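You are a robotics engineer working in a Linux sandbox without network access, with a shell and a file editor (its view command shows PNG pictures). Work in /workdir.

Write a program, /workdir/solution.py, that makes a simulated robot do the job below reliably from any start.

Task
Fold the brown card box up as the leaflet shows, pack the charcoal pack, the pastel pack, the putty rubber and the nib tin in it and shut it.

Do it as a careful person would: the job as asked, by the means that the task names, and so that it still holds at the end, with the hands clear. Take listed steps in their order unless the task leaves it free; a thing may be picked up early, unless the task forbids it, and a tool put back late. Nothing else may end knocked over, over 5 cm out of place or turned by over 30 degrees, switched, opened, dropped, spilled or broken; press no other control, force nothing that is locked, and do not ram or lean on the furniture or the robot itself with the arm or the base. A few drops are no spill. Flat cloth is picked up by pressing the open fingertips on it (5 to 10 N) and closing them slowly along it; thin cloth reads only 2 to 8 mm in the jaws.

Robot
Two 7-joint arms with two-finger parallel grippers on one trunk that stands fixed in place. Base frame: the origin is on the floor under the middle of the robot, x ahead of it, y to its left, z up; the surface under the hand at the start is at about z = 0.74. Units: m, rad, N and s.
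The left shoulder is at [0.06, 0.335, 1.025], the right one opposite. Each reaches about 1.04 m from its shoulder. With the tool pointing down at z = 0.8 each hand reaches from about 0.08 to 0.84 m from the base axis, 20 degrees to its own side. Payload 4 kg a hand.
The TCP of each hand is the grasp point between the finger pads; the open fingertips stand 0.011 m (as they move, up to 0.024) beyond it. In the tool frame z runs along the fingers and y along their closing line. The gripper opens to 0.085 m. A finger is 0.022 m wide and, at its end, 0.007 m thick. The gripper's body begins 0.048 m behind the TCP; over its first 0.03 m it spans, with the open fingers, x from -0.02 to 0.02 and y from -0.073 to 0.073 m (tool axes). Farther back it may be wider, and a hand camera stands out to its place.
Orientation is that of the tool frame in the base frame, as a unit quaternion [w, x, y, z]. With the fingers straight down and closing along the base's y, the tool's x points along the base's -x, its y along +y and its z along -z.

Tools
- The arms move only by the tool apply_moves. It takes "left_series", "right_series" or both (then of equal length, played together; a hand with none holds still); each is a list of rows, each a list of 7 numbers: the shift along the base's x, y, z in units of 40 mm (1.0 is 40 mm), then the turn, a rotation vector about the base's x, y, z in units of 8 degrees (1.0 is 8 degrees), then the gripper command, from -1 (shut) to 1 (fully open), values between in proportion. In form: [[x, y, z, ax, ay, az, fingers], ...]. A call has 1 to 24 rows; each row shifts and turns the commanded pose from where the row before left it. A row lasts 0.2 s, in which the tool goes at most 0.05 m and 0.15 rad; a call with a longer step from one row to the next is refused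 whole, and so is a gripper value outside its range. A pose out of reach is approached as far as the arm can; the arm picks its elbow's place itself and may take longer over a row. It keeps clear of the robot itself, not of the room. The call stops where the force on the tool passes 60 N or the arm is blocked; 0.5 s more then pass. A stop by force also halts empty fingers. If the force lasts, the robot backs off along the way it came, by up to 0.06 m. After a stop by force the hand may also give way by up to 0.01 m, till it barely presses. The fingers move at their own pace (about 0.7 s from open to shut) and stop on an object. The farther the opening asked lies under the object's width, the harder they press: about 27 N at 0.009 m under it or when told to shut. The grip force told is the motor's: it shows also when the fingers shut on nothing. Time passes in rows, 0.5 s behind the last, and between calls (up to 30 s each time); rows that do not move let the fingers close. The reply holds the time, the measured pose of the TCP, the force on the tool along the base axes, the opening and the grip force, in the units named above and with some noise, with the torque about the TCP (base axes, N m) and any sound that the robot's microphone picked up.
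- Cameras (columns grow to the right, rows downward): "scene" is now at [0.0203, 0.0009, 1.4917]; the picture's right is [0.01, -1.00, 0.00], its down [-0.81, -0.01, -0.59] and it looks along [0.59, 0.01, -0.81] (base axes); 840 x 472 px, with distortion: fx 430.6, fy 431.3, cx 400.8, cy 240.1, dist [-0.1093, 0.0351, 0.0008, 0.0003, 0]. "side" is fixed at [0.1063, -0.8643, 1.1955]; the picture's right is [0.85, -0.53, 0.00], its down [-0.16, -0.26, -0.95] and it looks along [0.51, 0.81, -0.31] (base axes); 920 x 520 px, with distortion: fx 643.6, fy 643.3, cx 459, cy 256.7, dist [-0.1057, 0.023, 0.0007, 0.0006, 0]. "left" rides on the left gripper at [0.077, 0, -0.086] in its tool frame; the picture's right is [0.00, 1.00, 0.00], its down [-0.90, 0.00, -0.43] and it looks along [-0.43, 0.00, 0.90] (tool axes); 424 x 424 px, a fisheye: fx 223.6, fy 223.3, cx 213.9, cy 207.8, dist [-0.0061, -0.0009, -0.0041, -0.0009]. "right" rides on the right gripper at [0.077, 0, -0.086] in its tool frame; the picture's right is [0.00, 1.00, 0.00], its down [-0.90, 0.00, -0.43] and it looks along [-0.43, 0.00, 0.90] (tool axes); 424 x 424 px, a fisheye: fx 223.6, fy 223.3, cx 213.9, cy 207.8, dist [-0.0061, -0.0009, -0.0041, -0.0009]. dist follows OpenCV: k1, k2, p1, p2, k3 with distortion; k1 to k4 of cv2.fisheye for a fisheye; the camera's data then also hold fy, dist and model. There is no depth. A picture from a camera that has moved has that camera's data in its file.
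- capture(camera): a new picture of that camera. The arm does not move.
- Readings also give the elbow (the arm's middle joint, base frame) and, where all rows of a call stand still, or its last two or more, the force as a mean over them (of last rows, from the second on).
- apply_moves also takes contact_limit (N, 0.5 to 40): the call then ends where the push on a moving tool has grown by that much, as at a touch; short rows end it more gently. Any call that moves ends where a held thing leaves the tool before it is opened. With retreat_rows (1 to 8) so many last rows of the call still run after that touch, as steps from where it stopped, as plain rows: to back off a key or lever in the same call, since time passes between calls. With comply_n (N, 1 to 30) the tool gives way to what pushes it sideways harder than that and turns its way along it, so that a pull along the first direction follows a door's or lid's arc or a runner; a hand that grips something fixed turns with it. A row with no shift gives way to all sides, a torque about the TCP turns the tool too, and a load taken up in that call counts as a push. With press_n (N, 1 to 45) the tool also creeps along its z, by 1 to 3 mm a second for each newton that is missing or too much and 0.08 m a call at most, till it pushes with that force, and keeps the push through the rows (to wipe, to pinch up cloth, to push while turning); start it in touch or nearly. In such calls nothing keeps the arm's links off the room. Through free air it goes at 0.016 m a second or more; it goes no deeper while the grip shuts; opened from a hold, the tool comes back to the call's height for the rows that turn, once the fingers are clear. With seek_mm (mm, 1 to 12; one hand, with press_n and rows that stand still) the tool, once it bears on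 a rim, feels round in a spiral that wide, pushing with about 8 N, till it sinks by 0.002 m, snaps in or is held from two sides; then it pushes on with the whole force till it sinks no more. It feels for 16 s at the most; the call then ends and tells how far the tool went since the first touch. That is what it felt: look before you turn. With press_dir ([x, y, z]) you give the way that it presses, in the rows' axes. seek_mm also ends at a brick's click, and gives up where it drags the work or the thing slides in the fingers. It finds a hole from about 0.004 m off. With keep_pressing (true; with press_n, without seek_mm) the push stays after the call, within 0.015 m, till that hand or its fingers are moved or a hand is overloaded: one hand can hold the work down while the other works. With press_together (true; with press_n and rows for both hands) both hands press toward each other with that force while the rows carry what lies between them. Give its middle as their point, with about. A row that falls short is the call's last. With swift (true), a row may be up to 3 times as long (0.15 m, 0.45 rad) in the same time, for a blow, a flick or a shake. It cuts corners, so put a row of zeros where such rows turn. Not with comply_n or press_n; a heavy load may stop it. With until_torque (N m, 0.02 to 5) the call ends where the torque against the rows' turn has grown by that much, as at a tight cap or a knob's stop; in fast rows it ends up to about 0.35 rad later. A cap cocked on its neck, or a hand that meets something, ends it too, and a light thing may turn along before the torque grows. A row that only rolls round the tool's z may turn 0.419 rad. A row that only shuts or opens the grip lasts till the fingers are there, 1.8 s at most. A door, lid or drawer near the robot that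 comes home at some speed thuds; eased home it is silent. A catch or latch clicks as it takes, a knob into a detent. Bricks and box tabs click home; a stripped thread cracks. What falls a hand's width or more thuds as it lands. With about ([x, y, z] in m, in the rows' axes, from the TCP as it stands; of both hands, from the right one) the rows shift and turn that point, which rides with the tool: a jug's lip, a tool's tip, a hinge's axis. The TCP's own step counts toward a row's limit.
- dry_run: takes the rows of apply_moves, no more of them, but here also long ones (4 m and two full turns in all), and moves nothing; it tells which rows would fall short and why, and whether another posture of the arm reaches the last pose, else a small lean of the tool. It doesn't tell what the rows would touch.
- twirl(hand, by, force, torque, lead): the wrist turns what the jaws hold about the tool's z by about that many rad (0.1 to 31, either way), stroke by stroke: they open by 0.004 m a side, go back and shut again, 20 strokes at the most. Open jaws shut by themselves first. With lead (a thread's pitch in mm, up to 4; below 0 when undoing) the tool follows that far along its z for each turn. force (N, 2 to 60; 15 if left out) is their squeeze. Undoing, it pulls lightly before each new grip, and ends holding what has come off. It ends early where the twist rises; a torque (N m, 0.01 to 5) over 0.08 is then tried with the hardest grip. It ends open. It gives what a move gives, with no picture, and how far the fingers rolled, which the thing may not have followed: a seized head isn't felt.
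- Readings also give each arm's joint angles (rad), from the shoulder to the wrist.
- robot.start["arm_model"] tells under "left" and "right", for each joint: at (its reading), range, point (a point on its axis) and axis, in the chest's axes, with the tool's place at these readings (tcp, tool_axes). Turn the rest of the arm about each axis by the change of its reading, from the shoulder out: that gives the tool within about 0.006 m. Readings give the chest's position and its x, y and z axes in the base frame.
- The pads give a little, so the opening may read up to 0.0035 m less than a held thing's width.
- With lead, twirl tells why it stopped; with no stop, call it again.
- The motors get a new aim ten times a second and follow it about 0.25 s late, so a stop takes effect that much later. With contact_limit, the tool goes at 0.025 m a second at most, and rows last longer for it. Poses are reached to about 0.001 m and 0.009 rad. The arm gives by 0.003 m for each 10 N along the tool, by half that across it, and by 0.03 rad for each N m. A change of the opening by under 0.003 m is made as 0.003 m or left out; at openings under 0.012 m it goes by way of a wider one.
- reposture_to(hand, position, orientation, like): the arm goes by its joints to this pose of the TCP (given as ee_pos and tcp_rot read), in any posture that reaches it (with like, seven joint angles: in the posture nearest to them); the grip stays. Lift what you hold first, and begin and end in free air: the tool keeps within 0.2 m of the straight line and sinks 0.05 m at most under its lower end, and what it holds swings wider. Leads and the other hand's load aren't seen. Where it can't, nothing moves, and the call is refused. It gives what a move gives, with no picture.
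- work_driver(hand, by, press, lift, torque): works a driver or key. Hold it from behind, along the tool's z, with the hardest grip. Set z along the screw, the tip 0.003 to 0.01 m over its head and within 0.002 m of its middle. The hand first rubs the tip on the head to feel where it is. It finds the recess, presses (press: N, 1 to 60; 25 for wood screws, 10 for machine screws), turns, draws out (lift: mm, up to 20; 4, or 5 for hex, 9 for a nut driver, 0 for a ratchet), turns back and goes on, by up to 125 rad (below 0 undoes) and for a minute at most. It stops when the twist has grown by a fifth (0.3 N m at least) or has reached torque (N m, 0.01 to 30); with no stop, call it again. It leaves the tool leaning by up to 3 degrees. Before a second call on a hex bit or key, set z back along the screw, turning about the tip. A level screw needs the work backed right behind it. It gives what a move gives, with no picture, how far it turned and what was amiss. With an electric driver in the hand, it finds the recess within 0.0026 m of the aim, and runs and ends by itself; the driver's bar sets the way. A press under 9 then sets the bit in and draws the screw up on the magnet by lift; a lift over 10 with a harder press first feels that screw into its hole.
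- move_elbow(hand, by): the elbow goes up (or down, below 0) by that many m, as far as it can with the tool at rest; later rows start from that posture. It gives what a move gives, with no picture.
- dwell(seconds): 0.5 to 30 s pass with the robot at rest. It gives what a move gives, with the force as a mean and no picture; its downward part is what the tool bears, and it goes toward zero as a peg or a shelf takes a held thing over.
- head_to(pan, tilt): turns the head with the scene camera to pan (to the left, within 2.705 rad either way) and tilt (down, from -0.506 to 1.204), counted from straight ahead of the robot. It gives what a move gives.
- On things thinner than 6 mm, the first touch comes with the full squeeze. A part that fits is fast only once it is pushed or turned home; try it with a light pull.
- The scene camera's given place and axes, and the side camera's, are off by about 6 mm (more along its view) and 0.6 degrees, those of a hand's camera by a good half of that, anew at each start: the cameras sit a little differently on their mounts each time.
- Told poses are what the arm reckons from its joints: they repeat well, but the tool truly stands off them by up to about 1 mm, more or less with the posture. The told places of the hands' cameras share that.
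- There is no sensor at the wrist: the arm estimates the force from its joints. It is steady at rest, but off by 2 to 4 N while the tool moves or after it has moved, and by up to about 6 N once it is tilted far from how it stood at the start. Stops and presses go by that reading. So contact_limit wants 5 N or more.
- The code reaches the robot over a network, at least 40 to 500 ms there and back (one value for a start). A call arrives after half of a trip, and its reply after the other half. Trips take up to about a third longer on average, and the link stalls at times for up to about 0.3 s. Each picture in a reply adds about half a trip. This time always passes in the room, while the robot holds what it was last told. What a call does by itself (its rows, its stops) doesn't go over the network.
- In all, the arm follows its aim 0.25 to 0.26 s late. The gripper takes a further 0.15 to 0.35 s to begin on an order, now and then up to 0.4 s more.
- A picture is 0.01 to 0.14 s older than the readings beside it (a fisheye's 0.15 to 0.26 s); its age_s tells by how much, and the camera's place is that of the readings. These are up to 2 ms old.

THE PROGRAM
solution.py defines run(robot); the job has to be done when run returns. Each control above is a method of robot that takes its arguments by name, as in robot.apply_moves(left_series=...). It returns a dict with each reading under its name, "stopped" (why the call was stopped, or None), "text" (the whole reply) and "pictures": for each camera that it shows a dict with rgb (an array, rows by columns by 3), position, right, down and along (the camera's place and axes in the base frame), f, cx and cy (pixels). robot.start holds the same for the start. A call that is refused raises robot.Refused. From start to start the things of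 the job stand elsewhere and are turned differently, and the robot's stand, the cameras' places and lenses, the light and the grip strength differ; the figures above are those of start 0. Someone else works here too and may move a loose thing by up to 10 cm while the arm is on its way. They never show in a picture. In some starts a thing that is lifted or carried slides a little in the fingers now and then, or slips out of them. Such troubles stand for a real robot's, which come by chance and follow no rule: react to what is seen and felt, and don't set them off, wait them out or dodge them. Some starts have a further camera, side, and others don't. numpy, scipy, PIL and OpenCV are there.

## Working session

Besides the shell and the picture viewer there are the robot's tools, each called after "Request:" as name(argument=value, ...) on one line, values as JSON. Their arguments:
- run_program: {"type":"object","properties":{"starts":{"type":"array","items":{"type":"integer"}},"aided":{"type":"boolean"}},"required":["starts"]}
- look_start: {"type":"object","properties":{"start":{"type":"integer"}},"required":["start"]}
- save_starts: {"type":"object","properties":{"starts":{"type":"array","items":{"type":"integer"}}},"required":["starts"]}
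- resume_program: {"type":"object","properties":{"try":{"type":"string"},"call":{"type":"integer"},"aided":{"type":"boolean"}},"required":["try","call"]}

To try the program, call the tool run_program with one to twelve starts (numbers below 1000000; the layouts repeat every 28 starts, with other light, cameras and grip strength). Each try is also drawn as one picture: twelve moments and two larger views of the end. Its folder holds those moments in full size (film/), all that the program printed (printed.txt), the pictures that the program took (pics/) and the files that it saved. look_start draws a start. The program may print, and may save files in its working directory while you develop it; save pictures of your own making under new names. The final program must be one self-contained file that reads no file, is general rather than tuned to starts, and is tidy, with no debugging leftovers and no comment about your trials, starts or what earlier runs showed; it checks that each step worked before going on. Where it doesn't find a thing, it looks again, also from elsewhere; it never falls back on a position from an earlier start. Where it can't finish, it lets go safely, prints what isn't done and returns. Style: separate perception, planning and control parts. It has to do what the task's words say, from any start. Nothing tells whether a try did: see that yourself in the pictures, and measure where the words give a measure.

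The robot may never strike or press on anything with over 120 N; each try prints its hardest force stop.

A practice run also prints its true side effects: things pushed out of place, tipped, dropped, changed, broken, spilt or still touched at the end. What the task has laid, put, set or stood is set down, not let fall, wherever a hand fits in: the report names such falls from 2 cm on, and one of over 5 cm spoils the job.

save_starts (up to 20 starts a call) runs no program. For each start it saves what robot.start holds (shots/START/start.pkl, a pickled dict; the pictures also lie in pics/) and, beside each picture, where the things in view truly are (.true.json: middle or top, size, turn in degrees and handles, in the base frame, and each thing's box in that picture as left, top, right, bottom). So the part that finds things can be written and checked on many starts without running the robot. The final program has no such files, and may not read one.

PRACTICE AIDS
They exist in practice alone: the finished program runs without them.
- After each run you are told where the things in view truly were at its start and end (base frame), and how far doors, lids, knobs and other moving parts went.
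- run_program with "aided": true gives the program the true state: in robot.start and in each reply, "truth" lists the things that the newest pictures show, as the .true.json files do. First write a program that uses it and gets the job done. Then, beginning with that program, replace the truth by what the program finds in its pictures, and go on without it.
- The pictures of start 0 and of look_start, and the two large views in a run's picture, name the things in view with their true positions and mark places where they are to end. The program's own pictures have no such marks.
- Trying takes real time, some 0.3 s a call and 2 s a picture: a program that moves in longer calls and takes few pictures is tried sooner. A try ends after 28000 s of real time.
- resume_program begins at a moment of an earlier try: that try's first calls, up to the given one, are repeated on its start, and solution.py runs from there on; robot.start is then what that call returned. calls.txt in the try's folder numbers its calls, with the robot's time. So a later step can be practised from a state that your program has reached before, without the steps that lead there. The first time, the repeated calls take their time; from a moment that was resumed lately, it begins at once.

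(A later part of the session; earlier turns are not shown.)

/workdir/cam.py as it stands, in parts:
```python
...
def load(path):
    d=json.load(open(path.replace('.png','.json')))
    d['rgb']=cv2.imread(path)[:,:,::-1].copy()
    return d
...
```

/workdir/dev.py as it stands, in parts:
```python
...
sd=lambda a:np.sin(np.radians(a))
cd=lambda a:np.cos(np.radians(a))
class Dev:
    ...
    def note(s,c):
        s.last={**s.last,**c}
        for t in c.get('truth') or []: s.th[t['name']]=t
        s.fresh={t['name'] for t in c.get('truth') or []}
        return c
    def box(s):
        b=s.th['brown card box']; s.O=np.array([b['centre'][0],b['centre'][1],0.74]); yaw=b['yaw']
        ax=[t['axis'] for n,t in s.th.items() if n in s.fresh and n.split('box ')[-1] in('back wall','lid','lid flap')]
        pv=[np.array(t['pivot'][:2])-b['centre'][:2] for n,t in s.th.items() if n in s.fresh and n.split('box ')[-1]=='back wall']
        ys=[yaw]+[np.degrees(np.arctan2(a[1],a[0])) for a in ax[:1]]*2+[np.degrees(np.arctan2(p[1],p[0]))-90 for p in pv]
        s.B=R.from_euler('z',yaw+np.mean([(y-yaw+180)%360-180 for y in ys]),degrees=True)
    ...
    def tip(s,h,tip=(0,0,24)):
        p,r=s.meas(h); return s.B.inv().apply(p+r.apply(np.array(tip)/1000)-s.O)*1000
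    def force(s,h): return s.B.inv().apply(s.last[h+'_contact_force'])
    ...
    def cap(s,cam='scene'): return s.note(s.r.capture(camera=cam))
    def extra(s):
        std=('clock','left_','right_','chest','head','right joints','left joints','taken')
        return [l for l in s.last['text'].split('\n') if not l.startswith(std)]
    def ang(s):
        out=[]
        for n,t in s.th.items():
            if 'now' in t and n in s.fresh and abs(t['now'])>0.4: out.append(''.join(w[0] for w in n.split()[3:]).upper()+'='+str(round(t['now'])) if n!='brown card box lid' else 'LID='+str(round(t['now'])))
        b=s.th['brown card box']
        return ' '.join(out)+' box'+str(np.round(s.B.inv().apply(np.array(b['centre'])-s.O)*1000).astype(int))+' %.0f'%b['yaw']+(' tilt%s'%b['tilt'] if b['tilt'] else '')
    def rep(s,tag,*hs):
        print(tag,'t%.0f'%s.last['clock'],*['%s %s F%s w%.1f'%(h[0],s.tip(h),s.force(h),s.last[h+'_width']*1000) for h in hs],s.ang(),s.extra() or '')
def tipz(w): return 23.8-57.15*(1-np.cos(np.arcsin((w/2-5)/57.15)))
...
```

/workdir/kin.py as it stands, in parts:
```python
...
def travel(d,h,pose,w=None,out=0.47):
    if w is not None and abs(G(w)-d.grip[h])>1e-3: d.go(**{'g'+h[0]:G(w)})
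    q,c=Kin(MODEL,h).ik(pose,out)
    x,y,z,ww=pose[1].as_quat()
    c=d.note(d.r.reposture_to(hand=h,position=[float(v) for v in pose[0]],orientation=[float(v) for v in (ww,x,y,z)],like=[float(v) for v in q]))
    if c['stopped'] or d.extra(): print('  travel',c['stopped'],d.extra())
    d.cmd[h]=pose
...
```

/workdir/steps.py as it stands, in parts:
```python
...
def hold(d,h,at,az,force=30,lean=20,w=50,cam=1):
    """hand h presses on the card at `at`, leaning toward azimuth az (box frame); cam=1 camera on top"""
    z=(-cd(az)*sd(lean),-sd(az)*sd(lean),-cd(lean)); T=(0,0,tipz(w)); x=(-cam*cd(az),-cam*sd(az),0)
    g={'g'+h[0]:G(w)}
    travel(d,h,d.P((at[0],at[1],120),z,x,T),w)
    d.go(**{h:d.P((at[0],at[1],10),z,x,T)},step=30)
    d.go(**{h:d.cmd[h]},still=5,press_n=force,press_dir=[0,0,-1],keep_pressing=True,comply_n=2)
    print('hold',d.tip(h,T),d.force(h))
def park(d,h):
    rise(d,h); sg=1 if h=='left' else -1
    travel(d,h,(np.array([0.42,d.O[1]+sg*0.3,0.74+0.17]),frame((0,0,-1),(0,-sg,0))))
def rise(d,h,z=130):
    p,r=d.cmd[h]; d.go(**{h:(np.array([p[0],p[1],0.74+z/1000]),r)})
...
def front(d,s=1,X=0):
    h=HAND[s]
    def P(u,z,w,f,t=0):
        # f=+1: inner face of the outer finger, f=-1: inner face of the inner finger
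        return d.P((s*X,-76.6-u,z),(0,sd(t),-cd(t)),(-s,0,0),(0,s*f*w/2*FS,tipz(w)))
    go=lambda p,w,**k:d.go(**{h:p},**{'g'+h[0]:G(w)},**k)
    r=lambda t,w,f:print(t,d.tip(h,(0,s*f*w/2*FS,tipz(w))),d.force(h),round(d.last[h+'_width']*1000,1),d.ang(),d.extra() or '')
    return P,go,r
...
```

```bash
cd /workdir; cat kin.py; cat steps.py; cat exp.py; ls runs
```

```text
from scipy.optimize import least_squares
class Kin:
    def __init__(s,start,hand):
        m=start['arm_model'][hand]; s.side=1 if hand=='left' else -1
        A=np.array(start['chest axes']).T; c=np.array(start['chest position'])
        s.at=np.array(m['at']); s.lim=np.array(m['range'])
        s.pt=np.array(m['point'])@A.T+c; s.ax=np.array(m['axis'])@A.T; s.ax/=np.linalg.norm(s.ax,axis=1)[:,None]
        s.tcp=A@m['tcp']+c; s.rot=R.from_matrix(A@np.array(m['tool_axes']).T).as_matrix()
    def fk(s,q):
        M=np.eye(3); t=np.zeros(3); pts=[]
        for Rj,p in zip(R.from_rotvec(s.ax*(np.asarray(q)-s.at)[:,None]).as_matrix(),s.pt):
            pts.append(M@p+t); t=t+M@(p-Rj@p); M=M@Rj
        return M@s.tcp+t,M@s.rot,np.array(pts)
    def ik(s,pose,out=0.47):
        p,r=pose; Rm=r.as_matrix(); best=None
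        def res(q):
            t,M,pts=s.fk(q)
            return np.r_[(t-p)*30,R.from_matrix(M@Rm.T).as_rotvec()*8,(pts[3,1]*s.side-out)*2,np.maximum(np.abs(q-s.lim.mean(1))-(s.lim[:,1]-s.lim[:,0])/2+0.35,0)*1.0]
        for j7 in (2.2,0,-2.2):
            o=least_squares(res,[-0.4,0.8,-1.1,1.5,0.7,1.3,j7],bounds=(s.lim[:,0]+0.02,s.lim[:,1]-0.02),max_nfev=40)
            if best is None or o.cost<best.cost: best=o
        return best.x,best.cost
def travel(d,h,pose,w=None,out=0.47):
    if w is not None and abs(G(w)-d.grip[h])>1e-3: d.go(**{'g'+h[0]:G(w)})
    q,c=Kin(MODEL,h).ik(pose,out)
    x,y,z,ww=pose[1].as_quat()
    c=d.note(d.r.reposture_to(hand=h,position=[float(v) for v in pose[0]],orientation=[float(v) for v in (ww,x,y,z)],like=[float(v) for v in q]))
    if c['stopped'] or d.extra(): print('  travel',c['stopped'],d.extra())
    d.cmd[h]=pose
MODEL={'arm_model': {'left': {'at': [0.18448, 0.6161, -0.50789, 1.22889, 0.29095, 1.36747, 2.46982], 'range': [[-3.05433, 3.05433], [-2.19911, 2.19911], [-3.05433, 3.05433], [0.03491, 2.53073], [-3.05433, 3.05433], [-2.04204, 2.04204], [-3.05433, 3.05433]], 'point': [[0.06, 0.33, -0.1284], [0.061, 0.3353, 0.0], [0.1817, 0.3192, 0.1717], [0.2977, 0.2919, 0.3452], [0.454, 0.1599, 0.3049], [0.5351, 0.0952, 0.2835], [0.535, 0.0951, 0.116]], 'axis': [[0.0, 0.0, -1.0], [0.1835, 0.983, 0.0], [0.568, -0.106, 0.8161], [0.5506, 0.7861, -0.2811], [0.7668, -0.6093, -0.202], [0.6221, 0.783, -0.0001], [-0.0001, -0.0001, -1.0]], 'slides': [False, False, False, False, False, False, False], 'tcp': [0.5349, 0.0951, -0.026], 'tool_axes': [[-1.0, -0.0004, 0.0001], [-0.0004, 1.0, -0.0001], [-0.0001, -0.0001, -1.0]]}, 'right': {'at': [-0.66096, 0.68818, -1.42262, 1.59558, 0.68295, 1.4584, 2.33089], 'range': [[-3.05433, 3.05433], [-2.19911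, 2.19911], [-3.05433, 3.05433], [0.03491, 2.53073], [-3.05433, 3.05433], [-2.04204, 2.04204], [-3.05433, 3.05433]], 'point': [[0.06, -0.33, -0.1284], [0.0567, -0.3342, 0.0], [0.1583, -0.4213, 0.1625], [0.2605, -0.4996, 0.329], [0.3999, -0.3458, 0.3095], [0.4723, -0.2694, 0.2975], [0.4719, -0.2692, 0.1301]], 'axis': [[0.0, 0.0, 1.0], [0.6139, 0.7894, 0.0], [-0.5014, 0.3899, -0.7724], [-0.5124, 0.5856, 0.6282], [-0.6846, -0.7201, 0.1129], [-0.7247, 0.6891, 0.0014], [0.0015, -0.0004, 1.0]], 'slides': [False, False, False, False, False, False, False], 'tcp': [0.4717, -0.2691, -0.012], 'tool_axes': [[-1.0, 0.0001, 0.0015], [0.0001, 1.0, 0.0004], [-0.0015, 0.0004, -1.0]]}}, 'chest axes': [[1.0, 0.0004, 0.0], [-0.0004, 1.0, 0.0], [0.0, 0.0, 1.0]], 'chest position': [0.0002, 0.0001, 1.025]}
HAND={1:'right',-1:'left'}
def hold(d,h,at,az,force=30,lean=20,w=50,cam=1):
    """hand h presses on the card at `at`, leaning toward azimuth az (box frame); cam=1 camera on top"""
    z=(-cd(az)*sd(lean),-sd(az)*sd(lean),-cd(lean)); T=(0,0,tipz(w)); x=(-cam*cd(az),-cam*sd(az),0)
    g={'g'+h[0]:G(w)}
    travel(d,h,d.P((at[0],at[1],120),z,x,T),w)
    d.go(**{h:d.P((at[0],at[1],10),z,x,T)},step=30)
    d.go(**{h:d.cmd[h]},still=5,press_n=force,press_dir=[0,0,-1],keep_pressing=True,comply_n=2)
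    print('hold',d.tip(h,T),d.force(h))
def park(d,h):
    rise(d,h); sg=1 if h=='left' else -1
    travel(d,h,(np.array([0.42,d.O[1]+sg*0.3,0.74+0.17]),frame((0,0,-1),(0,-sg,0))))
def rise(d,h,z=130):
    p,r=d.cmd[h]; d.go(**{h:(np.array([p[0],p[1],0.74+z/1000]),r)})
def side(d,s,cam=-1):
    h=HAND[s]; w=40; tip=(0,-20*s*-cam,tipz(w))
    def P(x,z,t=7): return d.P((s*x,0,z),(-s*sd(t),0,-cd(t)),(0,cam,0),tip)
    go=lambda p,**k:d.go(**{h:p},**k)
    r=lambda t:print(t,d.tip(h,tip),d.force(h),d.ang())
    go(P(146,70),**{'g'+h[0]:G(w)}); go([P(146,10),P(146,-1.5)],step=30,still=1); r('down')
    go([P(126,-1.5)]+[P(91.5+34.5*cd(a),-1.5+44*sd(a)) for a in (8,16,24,32,40)],step=8); r('lift')
    go([P(146,25),P(146,1)])
    def E(a):
        t=np.interp(a,[60,120],[7,25])
        return P(91.5+47.3*cd(a)+1.5*sd(a)-5,max(0,47.3*sd(a)-14),t) if a<85 else P(93+33*cd(a)-3,33*sd(a),t)
    go([E(b) for b in np.linspace(12,130,13)],step=10); r('over')
    d.note(d.r.dwell(seconds=8))
    go([E(b) for b in (115,100)]+[P(108,32,12),P(108,70,12)],step=15); r('rel')
def ear(d,s,e,cam=-1,gap=22):
    h=HAND[s]
    def P(xb,yb,w,z=13): return d.P((s*(xb+w/2),e*(73.2+yb),z),(0,0,-1),(0,cam,0),(0,0,tipz(w)))
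    go=lambda p,w,**k:d.go(**{h:p},**{'g'+h[0]:G(w)},**k)
    r=lambda t:print(t,d.tip(h),d.force(h),round(d.last[h+'_width']*1000,1),d.ang())
    go(P(126,35,0,80),0); go([P(126,35,0),P(100,35,0),P(85,33,0),P(72,25,0)],0,step=15)
    go([P(66,20,50)],50,step=10,still=3)
    go([P(62,5,50),P(60,-15,50),P(62,-35,50)],50,step=10)
    go(P(93-gap,-35,gap),gap,step=3,still=2); r('pinch')
    d.note(d.r.dwell(seconds=8))
    go(P(55,-35,55),55,step=6,still=1)
    go([P(53,-18,55),P(53,-8,55),P(53,0,55,20),P(53,0,55,80)],55,step=15); r('up')
def front(d,s=1,X=0):
    h=HAND[s]
    def P(u,z,w,f,t=0):
        # f=+1: inner face of the outer finger, f=-1: inner face of the inner finger
        return d.P((s*X,-76.6-u,z),(0,sd(t),-cd(t)),(-s,0,0),(0,s*f*w/2*FS,tipz(w)))
    go=lambda p,w,**k:d.go(**{h:p},**{'g'+h[0]:G(w)},**k)
    r=lambda t,w,f:print(t,d.tip(h,(0,s*f*w/2*FS,tipz(w))),d.force(h),round(d.last[h+'_width']*1000,1),d.ang(),d.extra() or '')
    return P,go,r
FS=-1
def front_up(d,s=1):
    P,go,r=front(d,s); h=HAND[s]
    w=60
    travel(d,h,P(110,110,w,1,6),w); go([P(110,10,w,1,6),P(108,-1.5,w,1,6)],w,step=30); go(P(90,-1.5,w,1,6),w,step=8,still=1); r('in',w,1)
    go([P(90*cd(a),-1.5+93*sd(a),w,1,6) for a in (4,8,12,16,20,25,30,35,40)],w,step=8); r('lift',w,1)
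    go([P(95,55,w,1,6),P(110,40,w,1,6),P(110,1,w,1,6)],w); r('rel',w,1)
    go([P(100*cd(a)-7,max(0,100*sd(a)-18),w,1,10) for a in np.linspace(10,50,6)],w,step=10); r('50',w,1)
    go([P(76*cd(a),76*sd(a),w,1,10) for a in (60,75,90,100)],w,step=10); r('100',w,1)
    d.cap('side')
def run(robot):
    d=Dev(robot); d.cap(); d.box()
    park(d,'right')
    hold(d,'left',(0,35),90,cam=-1); post(d)
    front_up(d); post(d)
003_start0
004_start0
005_start15
006_start15
007_start15
008_start15
009_start15
010_start15
011_start15
012_start15
013_start15
014_start15
015_start15
016_start15
017_start15
018_start15
```

View /workdir/start0/pics/000_scene.png

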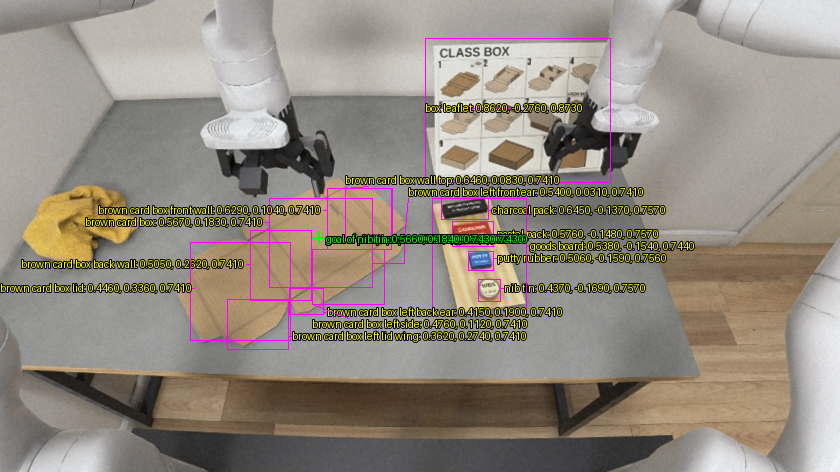

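```bash
cd /workdir; ls runs/018_start15 runs/018_start15/pics runs/018_start15/film; cat runs/018_start15/printed.txt; tail -30 runs/018_start15/calls.txt; ls pics; cat mont.py; cat cam.py
```

```text
runs/018_start15:
calls.txt
film
film.png
pics
printed.txt
solution.py

runs/018_start15/film:
00_166s.png
01_166s.png
02_166s.png
03_166s.png
04_166s.png
05_182s.png
06_182s.png
07_193s.png
08_193s.png
09_204s.png
10_204s.png
11_204s.png

runs/018_start15/pics:
089_scene.json
089_scene.png
090_scene.json
090_scene.png
108_side.json
108_side.png
hold [-0.1 35.2  6.9] [-1.7 -2.8 29. ]
  post ('l', [0.024, 1.316, -1.047, 0.993, 0.82, 1.546, -0.74], [0.466, 0.3291, 1.1358]) ('r', [-0.456, 0.752, -1.326, 1.888, 0.798, 1.173, 0.412], [0.3091, -0.4639, 1.336])
in [  -1.2 -174.8    0.5] [ 2.  -9.5  5.8] 61.2 LBE=94 RS=75 RFE=93 RBE=94 LS=72 LFE=93 box[0 0 1] -96 
lift [  -0.2 -145.4   58.5] [ 0.2  0.  -1.4] 59.2 LBE=94 RS=75 RFE=93 RBE=94 LS=72 LFE=93 WT=1 IW=-1 box[0 0 1] -96 
rel [  -0.2 -186.3    1.1] [0.9 0.5 0.1] 59.2 LBE=94 RS=75 RFE=93 RBE=94 LS=72 LFE=93 WT=1 IW=-1 box[0 0 1] -96 
50 [   0.1 -133.2   58.5] [ 0.1 -0.1 -0.8] 59.2 LBE=94 RS=75 RFE=93 RBE=94 LS=72 LFE=93 FW=1 WT=13 IW=-1 box[0 0 1] -96 
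100 [  0.9 -62.4  74.7] [-1.  -0.8  0.1] 59.2 LBE=94 RS=75 RFE=93 RBE=94 LS=72 LFE=93 FW=1 WT=13 IW=-1 box[0 0 1] -96 
  post ('l', [0.023, 1.312, -1.044, 1.005, 0.822, 1.534, -0.745], [0.466, 0.329, 1.1369]) ('r', [0.4, 1.138, -1.164, 1.276, 1.203, 1.363, -0.089], [0.413, -0.191, 1.2058])
54 138.7 s apply_moves
55 140.9 s apply_moves
56 142.4 s apply_moves
57 145.2 s apply_moves
58 146.8 s apply_moves
59 149.7 s apply_moves
60 151.1 s apply_moves
61 159.6 s dwell
62 160.6 s apply_moves
63 162.9 s apply_moves
64 163.7 s apply_moves
65 164.7 s apply_moves
66 165.7 s apply_moves
67 165.7 s capture
68 165.8 s capture
69 166.7 s apply_moves
70 170.1 s reposture_to
71 171.3 s apply_moves
72 181.7 s reposture_to
73 183.8 s apply_moves
74 186.5 s apply_moves
75 187.8 s apply_moves
76 190.9 s reposture_to
77 192.5 s apply_moves
78 193.9 s apply_moves
79 197.1 s apply_moves
80 199.0 s apply_moves
81 201.9 s apply_moves
82 204.3 s apply_moves
83 204.4 s capture
all.png
blank.png
leaf.png
leaf2.png
m.png
import sys,glob,cv2,numpy as np,os
def mont(files,out='pics/m.png',h=480,cols=3):
    ims=[cv2.imread(f) if isinstance(f,str) else f for f in files]
    ims=[cv2.resize(i,(int(i.shape[1]*h/i.shape[0]),h),interpolation=cv2.INTER_CUBIC) for i in ims]
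    for i,f in zip(ims,files):
        if isinstance(f,str): cv2.putText(i,os.path.basename(f)[:-4],(3,14),0,0.5,(0,0,255),1)
    rows=[np.hstack(ims[i:i+cols]) for i in range(0,len(ims),cols)]
    W=max(r.shape[1] for r in rows)
    cv2.imwrite(out,np.vstack([np.pad(r,((0,0),(0,W-r.shape[1]),(0,0))) for r in rows]))
if __name__=='__main__':
    run=sorted(glob.glob('runs/*'))[-1] if sys.argv[1]=='-' else glob.glob('runs/'+sys.argv[1]+'*')[0]
    fs=[f for f in sorted(glob.glob(run+'/pics/*.png')) if not os.path.basename(f).startswith('000')]
    print([os.path.basename(f)[:-4] for f in fs])
    sel=eval('np.array(fs)[np.s_[%s]]'%sys.argv[2]) if len(sys.argv)>2 else fs
    mont([str(x) for x in sel],h=int(sys.argv[4]) if len(sys.argv)>4 else 480,cols=int(sys.argv[3]) if len(sys.argv)>3 else 3)
import numpy as np, cv2, json
def load(path):
    d=json.load(open(path.replace('.png','.json')))
    d['rgb']=cv2.imread(path)[:,:,::-1].copy()
    return d
def project(c,P):
    P=np.asarray(P,float); sh=P.shape[:-1]
    Q=(P.reshape(-1,3)-np.array(c['position']))@np.array([c['right'],c['down'],c['along']]).T
    k=c['dist']
    if c['model']=='fisheye':
        r=np.hypot(Q[:,0],Q[:,1])+1e-12; t=np.arctan2(r,Q[:,2]); t2=t*t
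        td=t*(1+t2*(k[0]+t2*(k[1]+t2*(k[2]+t2*k[3]))))
        x=Q[:,0]/r*td; y=Q[:,1]/r*td
    else:
        z=np.maximum(Q[:,2],1e-6); a=Q[:,0]/z; b=Q[:,1]/z; r2=a*a+b*b
        f=1+r2*(k[0]+r2*(k[1]+r2*k[4]))
        x=a*f+2*k[2]*a*b+k[3]*(r2+2*a*a); y=b*f+k[2]*(r2+2*b*b)+2*k[3]*a*b
    return np.stack([c['f']*x+c['cx'],c['fy']*y+c['cy']],-1).reshape(*sh,2)
def rectify(c,o,u,v,W,H,res):
    i,j=np.meshgrid(np.arange(W)-W/2,np.arange(H)-H/2)
    P=np.array(o)+i[...,None]*res*np.array(u)+j[...,None]*res*np.array(v)
    m=project(c,P).astype(np.float32)
    return cv2.remap(c['rgb'],m[...,0],m[...,1],cv2.INTER_CUBIC)
```

View /workdir/pics/leaf2.png

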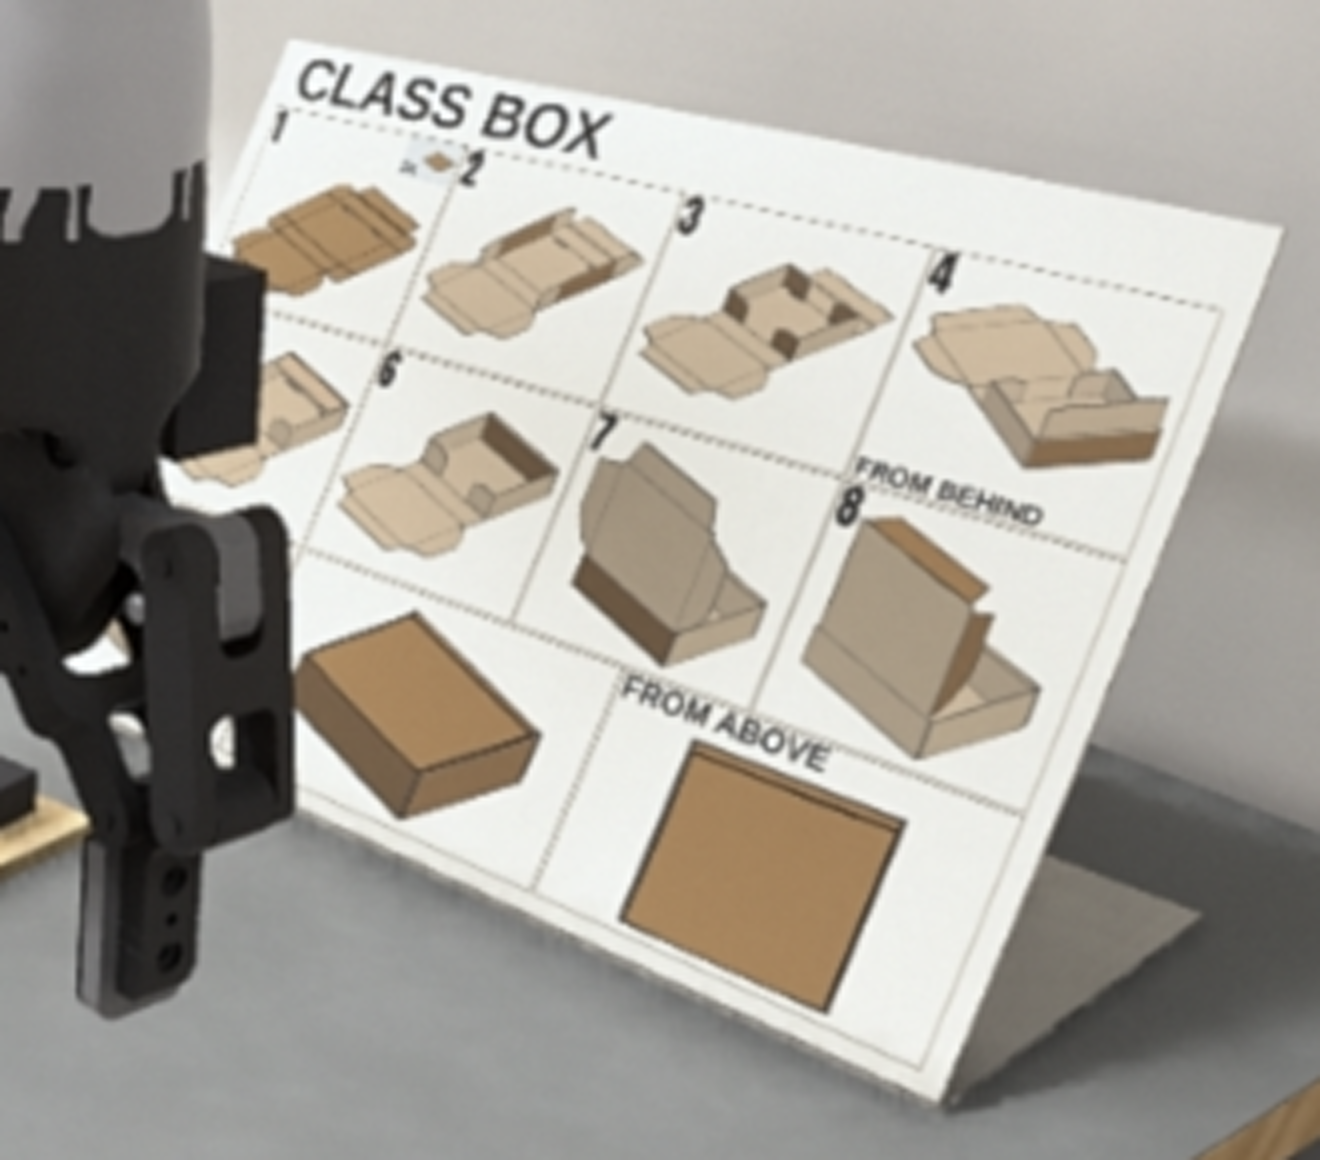

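View /workdir/pics/blank.png

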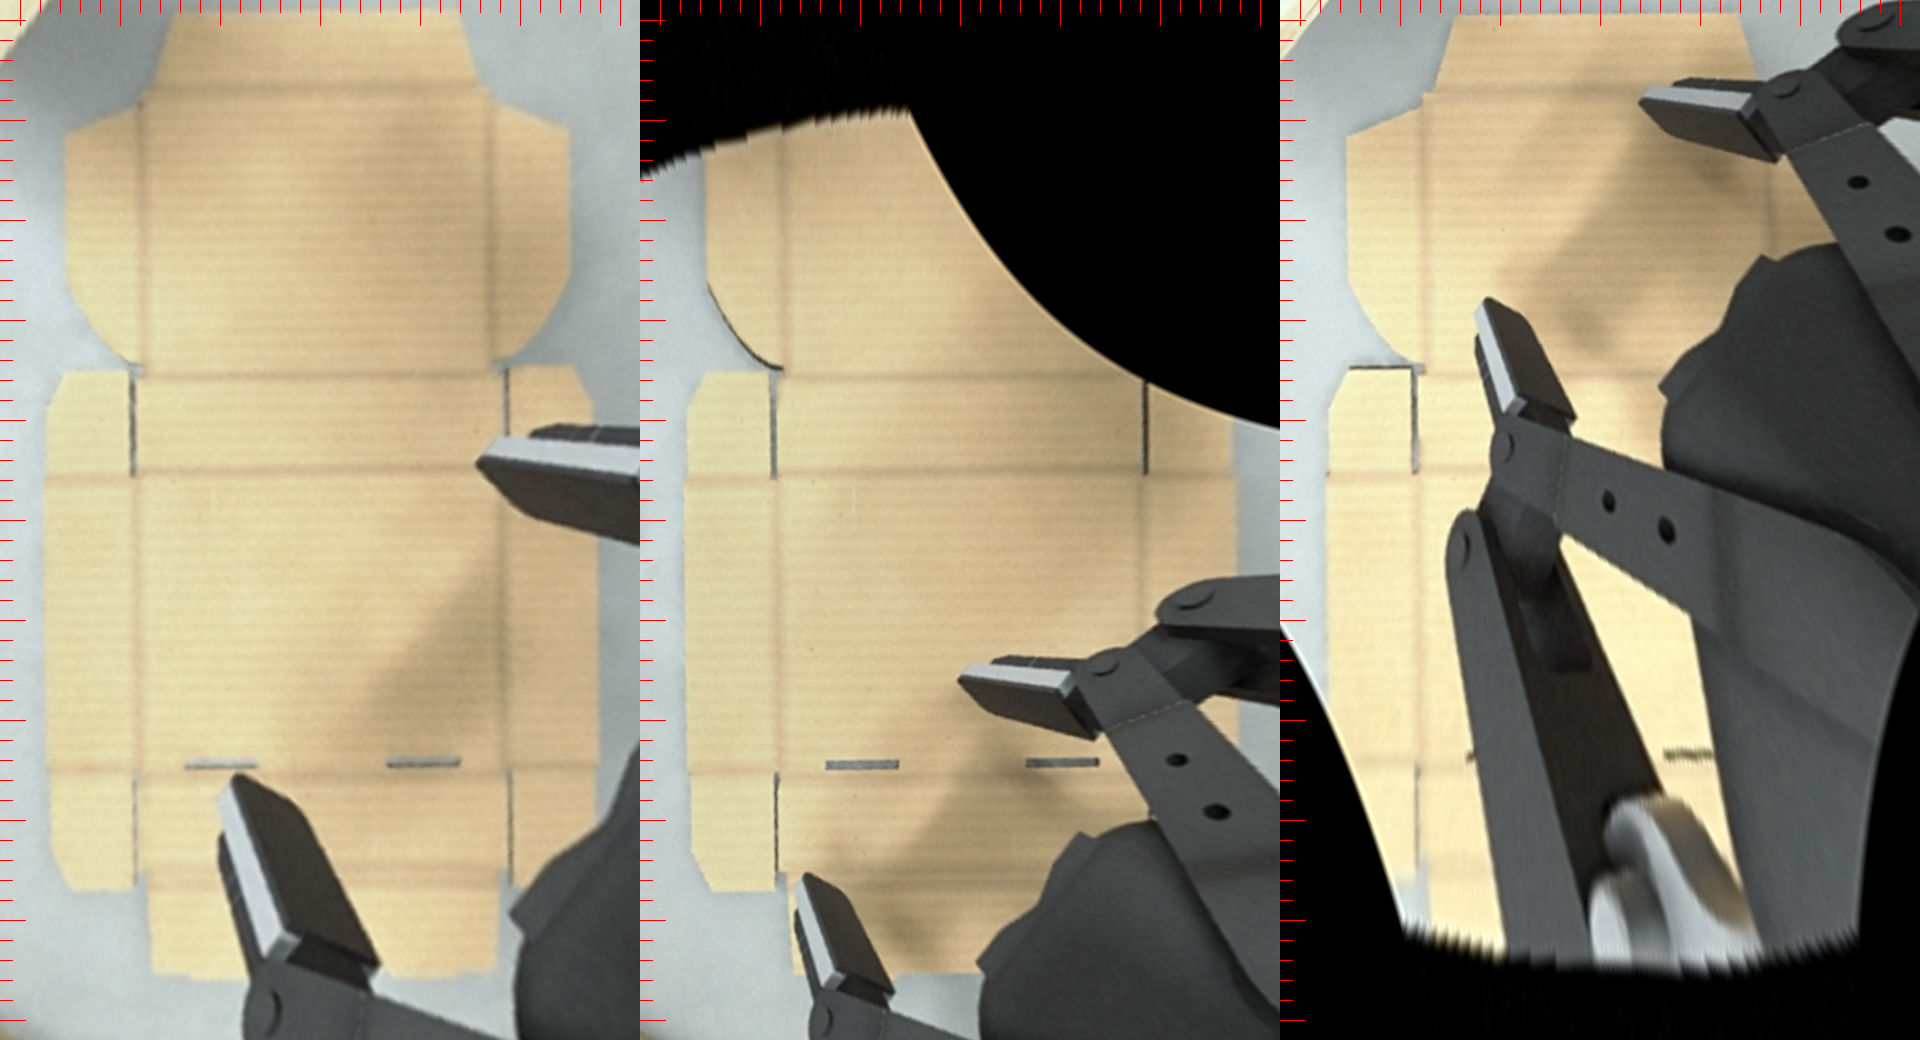

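View /workdir/runs/018_start15/pics/108_side.png

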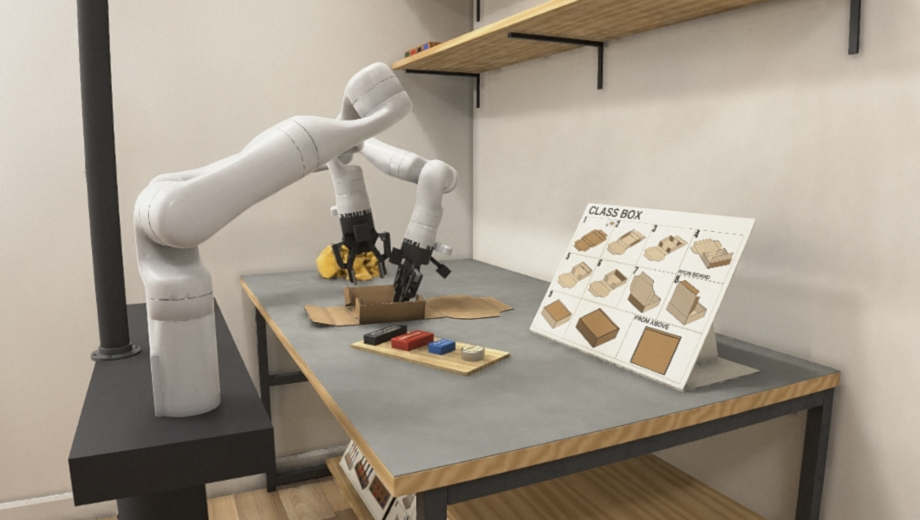

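```bash
cd /workdir; cat > exp.py <<'EOF'
def run(robot):
    d=Dev(robot); d.cap(); d.box()
    park(d,'right')
    hold(d,'left',(0,35),90,cam=-1)
    P,go,r=front(d,1); h='right'; w=60
    travel(d,h,P(110,110,w,1,7),w); go([P(110,10,w,1,7),P(108,-1.5,w,1,7)],w,step=30,still=1); r('down',w,1)
    go(P(87,-1.5,w,1,7),w,step=8,still=1); r('in',w,1)
    go([P(47+40*cd(a),-1.5+50*sd(a),w,1,7) for a in (8,16,24)],w,step=8); r('lift24',w,1)
    go([P(47+40*cd(a),-1.5+50*sd(a),w,1,7) for a in (32,40)],w,step=8); r('lift40',w,1)
    go([P(112,25,w,1,15),P(115,4,w,1,28)],w); r('rel',w,1)
    for u,z in ((95,4),(88,8),(82,20),(76,35),(66,50),(52,62)):
        go(P(u,z,w,1,28),w,step=8); r('ramp',w,1)
    d.note(d.r.dwell(seconds=2))
    go([P(100,55,w,1,28),P(115,55,w,1,20),P(125,110,w,1,10)],w); r('rel',w,1)
    def C(y,z,w=0,t=0): return d.P((0,y-w/2,z),(0,sd(t),-cd(t)),(-1,0,0),(0,0,tipz(w)))
    rr=lambda t,w=0:print(t,d.tip(h,(0,0,tipz(w))),d.force(h),round(d.last[h+'_width']*1000,1),d.ang(),d.extra() or '')
    go(C(-200,110),0); go(C(-195,25),0); rr('low')
    for a in (30,50,70,90):
        go(C(-76.6-np.interp(a,[30,70,90],[95,35,8]),np.interp(a,[30,70,90],[30,72,80])),0,step=10); rr('arc%d'%a)
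    for y,z in ((-70,79),(-55,72),(-45,60),(-41,53)):
        go(C(y,z),0,step=8); rr('over')
    d.cap('side')
    go(C(-41,53,50),50,still=3); rr('open',50)
    for z in (40,25,10):
        go(C(-41,z,50),50,step=8); rr('down',50)
    for w in (40,30,20,12,5):
        go(C(-73+w/2+min(0,0)+(w-10)/2*0.8 if w>10 else -73+w/2,10,w),w,step=8,still=2); rr('close',w)
    d.note(d.r.dwell(seconds=2)); d.cap('side'); d.cap('right')
    go(C(-73+15,10,30),30,still=3); rr('open',30)
    go(C(-73+15,100,30),30); rr('up',30); rise(d,'left'); d.cap(); d.cap('right'); d.rep('end')
EOF
cat dev.py kin.py steps.py exp.py > solution.py
```

```text
(no output)
```

Request:
resume_program(try="015_start15", call=67, aided=true)

```text
start 15: the program ran to its end; ended at 243 s after 51 calls; force stops 0; side effects: none; picture: runs/019_start15/film.png
truly, at the start (base frame, m): brown card box middle [0.51, 0.106, 0.741], turned -96.0 degrees; charcoal pack middle [0.438, -0.133, 0.757], turned 32.0 degrees; brown card box inside top [0.512, 0.106, 0.743], turned -96.0 degrees; pastel pack middle [0.471, -0.195, 0.757], turned 29.0 degrees; putty rubber middle [0.503, -0.256, 0.756], turned 27.0 degrees; nib tin middle [0.536, -0.318, 0.757], turned 28.0 degrees; brown card box back wall middle [0.61, 0.096, 0.741], turned to -0.0 degrees (shut 90.0, open 0.0); goods board middle [0.488, -0.228, 0.744], turned 28.0 degrees; brown card box right side middle [0.498, -0.008, 0.741], turned to 0.0 degrees (shut 90.0, open 0.0); brown card box left side middle [0.522, 0.221, 0.741], turned to 0.0 degrees (shut 90.0, open 0.0); brown card box front wall middle [0.41, 0.117, 0.741], turned to -0.0 degrees (shut 90.0, open 0.0); brown card box right back ear middle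 [0.597, -0.018, 0.741], turned to 0.0 degrees (shut 90.0, open 0.0); brown card box left back ear middle [0.621, 0.21, 0.741], turned to 0.0 degrees (shut 90.0, open 0.0); brown card box wall top middle [0.384, 0.119, 0.741], turned to -0.0 degrees (shut 90.0, open 0.0); brown card box right front ear middle [0.396, 0.003, 0.741], turned to -0.0 degrees (shut 90.0, open 0.0); brown card box lid middle [0.704, 0.086, 0.741], turned to 0.0 degrees (shut 90.0, open 0.0)
truly, at the end (base frame, m): brown card box middle [0.514, 0.107, 0.742], turned -96.0 degrees; charcoal pack middle [0.438, -0.133, 0.757], turned 32.0 degrees; brown card box inside top [0.516, 0.107, 0.743], turned -96.0 degrees; pastel pack middle [0.471, -0.195, 0.757], turned 29.0 degrees; putty rubber middle [0.503, -0.256, 0.756], turned 27.0 degrees; nib tin middle [0.536, -0.318, 0.757], turned 28.0 degrees; brown card box left front ear middle [0.45, 0.185, 0.773], turned to 92.6 degrees (shut 90.0, open 0.0); brown card box right front ear middle [0.436, 0.045, 0.772], turned to 93.1 degrees (shut 90.0, open 0.0); brown card box front wall middle [0.415, 0.118, 0.741], turned to -0.0 degrees (shut 90.0, open 0.0); brown card box right back ear middle [0.578, 0.028, 0.771], turned to 93.8 degrees (shut 90.0, open 0.0); brown card box left back ear middle [0.593, 0.173, 0.772], turned to 93.8 degrees (shut 90.0, open 0.0); brown card box wall top middle [0.388, 0.12, 0.742], turned to 0.8 degrees (shut 90.0, open 0.0); brown card box back wall middle [0.614, 0.097, 0.742], turned to 0.0 degrees (shut 90.0, open 0.0); brown card box inner wall middle [0.362, 0.123, 0.742], turned to -0.8 degrees (shut 90.0, open 0.0); brown card box right side middle [0.504, 0.01, 0.764], turned to 74.6 degrees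 (shut 90.0, open 0.0); brown card box left side middle [0.525, 0.205, 0.764], turned to 72.2 degrees (shut 90.0, open 0.0)
truly, parts that move: brown card box back wall turns from 90 (shut) to 0 (open) degrees: -0 at the start, -0 to -0 on the way, 0 at the end; brown card box right side turns from 90 (shut) to 0 (open) degrees: 0 at the start, 0 to 74.6 on the way, 74.6 at the end; brown card box left side turns from 90 (shut) to 0 (open) degrees: 0 at the start, 0 to 72.2 on the way, 72.2 at the end; brown card box front wall turns from 90 (shut) to 0 (open) degrees: -0 at the start, -0 to 3.5 on the way, -0 at the end; brown card box right back ear turns from 90 (shut) to 0 (open) degrees: 0 at the start, 0 to 93.8 on the way, 93.8 at the end; brown card box left back ear turns from 90 (shut) to 0 (open) degrees: 0 at the start, 0 to 93.8 on the way, 93.8 at the end; brown card box wall top turns from 90 (shut) to 0 (open) degrees: -0 at the start, -0 to 16.5 on the way, 0.8 at the end; brown card box right front ear turns from 90 (shut) to 0 (open) degrees: -0 at the start, -0 to 93.1 on the way, 93.1 at the end
93 RBE=94 LS=72 LFE=93 WT=1 IW=-1 box[0 1 1] -96 
low [   0.2 -194.5   24. ] [0.5 0.3 0.1] 0.0 LBE=94 RS=75 RFE=93 RBE=94 LS=72 LFE=93 WT=1 IW=-1 box[0 1 1] -96 
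arc30 [  -0.3 -171.2   30.7] [ 1.2 -0.1 -1.1] 0.0 LBE=94 RS=75 RFE=93 RBE=94 LS=72 LFE=93 WT=1 IW=-1 box[0 1 1] -96 
arc50 [   0.5 -141.4   52.3] [-0.1 -0.2 -0.2] 0.0 LBE=94 RS=75 RFE=93 RBE=94 LS=72 LFE=93 WT=1 IW=-1 box[0 1 1] -96 
arc70 [  -0.1 -111.    72.4] [ 0.5 -0.2 -0.1] 0.0 LBE=94 RS=75 RFE=93 RBE=94 LS=72 LFE=93 WT=1 IW=-1 box[0 1 1] -96 
arc90 [  0.2 -84.6  80.2] [-0.2 -0.7 -0.4] 0.0 LBE=94 RS=75 RFE=93 RBE=94 LS=72 LFE=93 WT=1 IW=-1 box[0 1 1] -96 
over [ -0.  -69.7  79.3] [ 0.3 -1.2  0.7] 0.0 LBE=94 RS=75 RFE=93 RBE=94 LS=72 LFE=93 WT=1 IW=-1 box[0 1 1] -96 
over [ -0.1 -54.3  72.6] [-0.2 -0.6  0.3] 0.0 LBE=94 RS=75 RFE=93 RBE=94 LS=72 LFE=93 WT=1 IW=-1 box[0 1 1] -96 
over [ -0.2 -44.2  60.1] [ 0.5 -0.   1.6] 0.0 LBE=94 RS=75 RFE=93 RBE=94 LS=72 LFE=93 WT=1 IW=-1 box[0 1 1] -96 
over [ -0.2 -40.2  53.7] [1.  0.5 1.9] 0.0 LBE=94 RS=75 RFE=93 RBE=94 LS=72 LFE=93 WT=1 IW=-1 box[0 1 1] -96 
open [ -0.4 -65.5  53.6] [0.4 0.4 0.5] 50.4 LBE=94 RS=75 RFE=93 RBE=94 LS=72 LFE=93 WT=1 IW=-1 box[0 1 1] -96 
down [ -0.  -65.4  40.6] [ 1.  -0.5  1.7] 50.4 LBE=94 RS=75 RFE=93 RBE=94 LS=72 LFE=93 WT=1 IW=-1 box[0 1 1] -96 
down [ -0.4 -65.7  25.5] [0.9 0.4 0.6] 50.4 LBE=94 RS=75 RFE=93 RBE=94 LS=72 LFE=93 WT=1 IW=-1 box[0 1 1] -96 
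down [ -0.7 -65.2  10.3] [-0.1 -0.5  1.4] 50.4 LBE=94 RS=75 RFE=93 RBE=94 LS=72 LFE=93 WT=1 IW=-1 box[0 1 1] -96 
close [ -0.9 -60.2  10.6] [ 0.7 -0.4 -0.5] 40.4 LBE=94 RS=75 RFE=93 RBE=94 LS=72 LFE=93 WT=1 IW=-1 box[0 1 1] -96 
close [ -0.4 -64.6  10.7] [ 1.   1.  -0.6] 30.4 LBE=94 RS=75 RFE=93 RBE=94 LS=72 LFE=93 WT=1 IW=-1 box[0 1 1] -96 
close [ -0.4 -68.6  11.1] [1.5 1.9 0. ] 20.4 LBE=94 RS=75 RFE=93 RBE=94 LS=72 LFE=93 WT=1 IW=-1 box[0 1 1] -96 
close [ -0.3 -71.7  11.4] [1.9 1.7 0.3] 12.4 LBE=94 RS=75 RFE=93 RBE=94 LS=72 LFE=93 WT=1 IW=-1 box[0 1 1] -96 
close [ -0.2 -72.1  11.1] [1.8 1.3 0.2] 4.8 LBE=94 RS=75 RFE=93 RBE=94 LS=72 LFE=93 WT=1 IW=-1 box[0 1 1] -96 
open [ -0.4 -72.3  11.1] [1.9 0.7 0. ] 29.6 LBE=94 RS=75 RFE=93 RBE=94 LS=72 LFE=93 WT=1 IW=-1 box[0 1 1] -96 
up [ -0.6 -72.3  99.8] [ 0.5 -0.6 -0.7] 29.6 LBE=94 RS=75 RFE=93 RBE=94 LS=72 LFE=93 WT=1 IW=-1 box[0 1 1] -96 
  STOP stopped in row 3 (left hand): the held thing left the tool; the commanded pose is now the measured one
end t243 LBE=94 RS=75 RFE=93 RBE=94 LS=72 LFE=93 WT=1 IW=-1 box[0 1 2] -96
```

```bash
cd /workdir; head -14 runs/019_start15/printed.txt | cut -c1-150; python3 - <<'EOF'
import json,glob
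f=sorted(glob.glob('shots/15/pics/*scene.true.json'))[0]
for t in json.load(open(f)):
    if isinstance(t,dict) and ('wall' in t['name'] or t['name']=='brown card box'): print(t)
EOF
```

```text
hold [ 0.6 35.1  6.5] [ 0.3 -1.9 27.5]
down [  -0.1 -185.4    1.1] [0.1 0.5 5.3] 59.6 LBE=94 RS=75 RFE=93 RBE=94 LS=72 LFE=93 box[0 0 1] -96 
in [  -1.4 -174.5    0.7] [  3.6 -14.1   6. ] 61.6 LBE=94 RS=75 RFE=93 RBE=94 LS=72 LFE=93 box[0 0 1] -96 
lift24 [  -1.2 -170.6   19.4] [  1.9 -12.5   1.3] 61.2 LBE=94 RS=75 RFE=93 RBE=94 LS=72 LFE=93 FW=2 WT=9 IW=9 box[0 1 1] -96 
lift40 [  -1.6 -164.9   31.3] [  1.9 -12.2   3.3] 61.6 LBE=94 RS=75 RFE=93 RBE=94 LS=72 LFE=93 FW=4 WT=16 IW=15 box[0 1 1] -96 
rel [  -0.2 -191.7    4.3] [-0.4  1.5  0.5] 59.2 LBE=94 RS=75 RFE=93 RBE=94 LS=72 LFE=93 WT=2 box[0 1 1] -96 
ramp [  -0.8 -173.7    4.3] [-1.1 -2.1 -0.8] 59.6 LBE=94 RS=75 RFE=93 RBE=94 LS=72 LFE=93 WT=2 box[0 1 1] -96 
ramp [   0.1 -164.5    8. ] [-1.   0.4 -0.2] 59.2 LBE=94 RS=75 RFE=93 RBE=94 LS=72 LFE=93 WT=1 IW=-1 box[0 1 1] -96 
ramp [  -0.4 -158.5   20.4] [-0.5  0.3 -0.1] 59.2 LBE=94 RS=75 RFE=93 RBE=94 LS=72 LFE=93 WT=1 IW=-1 box[0 1 1] -96 
ramp [  -0.6 -152.8   35.3] [-0.3 -0.1  0.7] 59.2 LBE=94 RS=75 RFE=93 RBE=94 LS=72 LFE=93 WT=1 IW=-1 box[0 1 1] -96 
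ramp [  -0.  -142.8   50.3] [-0.7 -0.1  0.5] 59.2 LBE=94 RS=75 RFE=93 RBE=94 LS=72 LFE=93 WT=1 IW=-1 box[0 1 1] -96 
ramp [   0.  -128.4   62.3] [-1.4  0.9 -0.7] 59.2 LBE=94 RS=75 RFE=93 RBE=94 LS=72 LFE=93 WT=1 IW=-1 box[0 1 1] -96 
rel [  -0.5 -201.7  110. ] [0.1 0.9 0. ] 59.2 LBE=94 RS=75 RFE=93 RBE=94 LS=72 LFE=93 WT=1 IW=-1 box[0 1 1] -96 
low [   0.2 -194.5   24. ] [0.5 0.3 0.1] 0.0 LBE=94 RS=75 RFE=93 RBE=94 LS=72 LFE=93 WT=1 IW=-1 box[0 1 1] -96 
```

```bash
cd /workdir; python3 - <<'EOF'
s=open('exp.py').read()
s=s.replace("""    go([P(47+40*cd(a),-1.5+50*sd(a),w,1,7) for a in (8,16,24)],w,step=8); r('lift24',w,1)
    go([P(47+40*cd(a),-1.5+50*sd(a),w,1,7) for a in (32,40)],w,step=8); r('lift40',w,1)
    go([P(112,25,w,1,15),P(115,4,w,1,28)],w); r('rel',w,1)
""","""    go([P(47+40*cd(a),-1.5+47*sd(a),w,1,7) for a in (8,16,24,32,40)],w,step=8); r('lift40',w,1)
    go([P(47+40*cd(a),-1.5+47*sd(a),w,1,7) for a in (48,56)],w,step=8); r('lift56',w,1)
    go([P(47+40*cd(a),-1.5+47*sd(a),w,1,7) for a in (64,72)],w,step=8); r('lift72',w,1)
    go([P(90,45,w,1,10),P(112,30,w,1,15),P(115,4,w,1,28)],w); r('rel',w,1)
    if d.th['brown card box wall top']['now']<5: return
""")
open('exp.py','w').write(s)
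s=open('dev.py').read()
s=s.replace("""if 'now' in t and n in s.fresh and abs(t['now'])>0.4:""","""if 'now' in t and n in s.fresh and abs(t['now'])>0.4 and abs(t['now']-s.shown.get(n,0))>0.9:
                s.shown[n]=t['now']
            else: continue
            if 1:""").replace("s.th={}\n","s.th={}; s.shown={}\n",1)
open('dev.py','w').write(s)
EOF
cat dev.py kin.py steps.py exp.py > solution.py; python3 -c "import ast;ast.parse(open('solution.py').read())"
```

```text
(no output)
```

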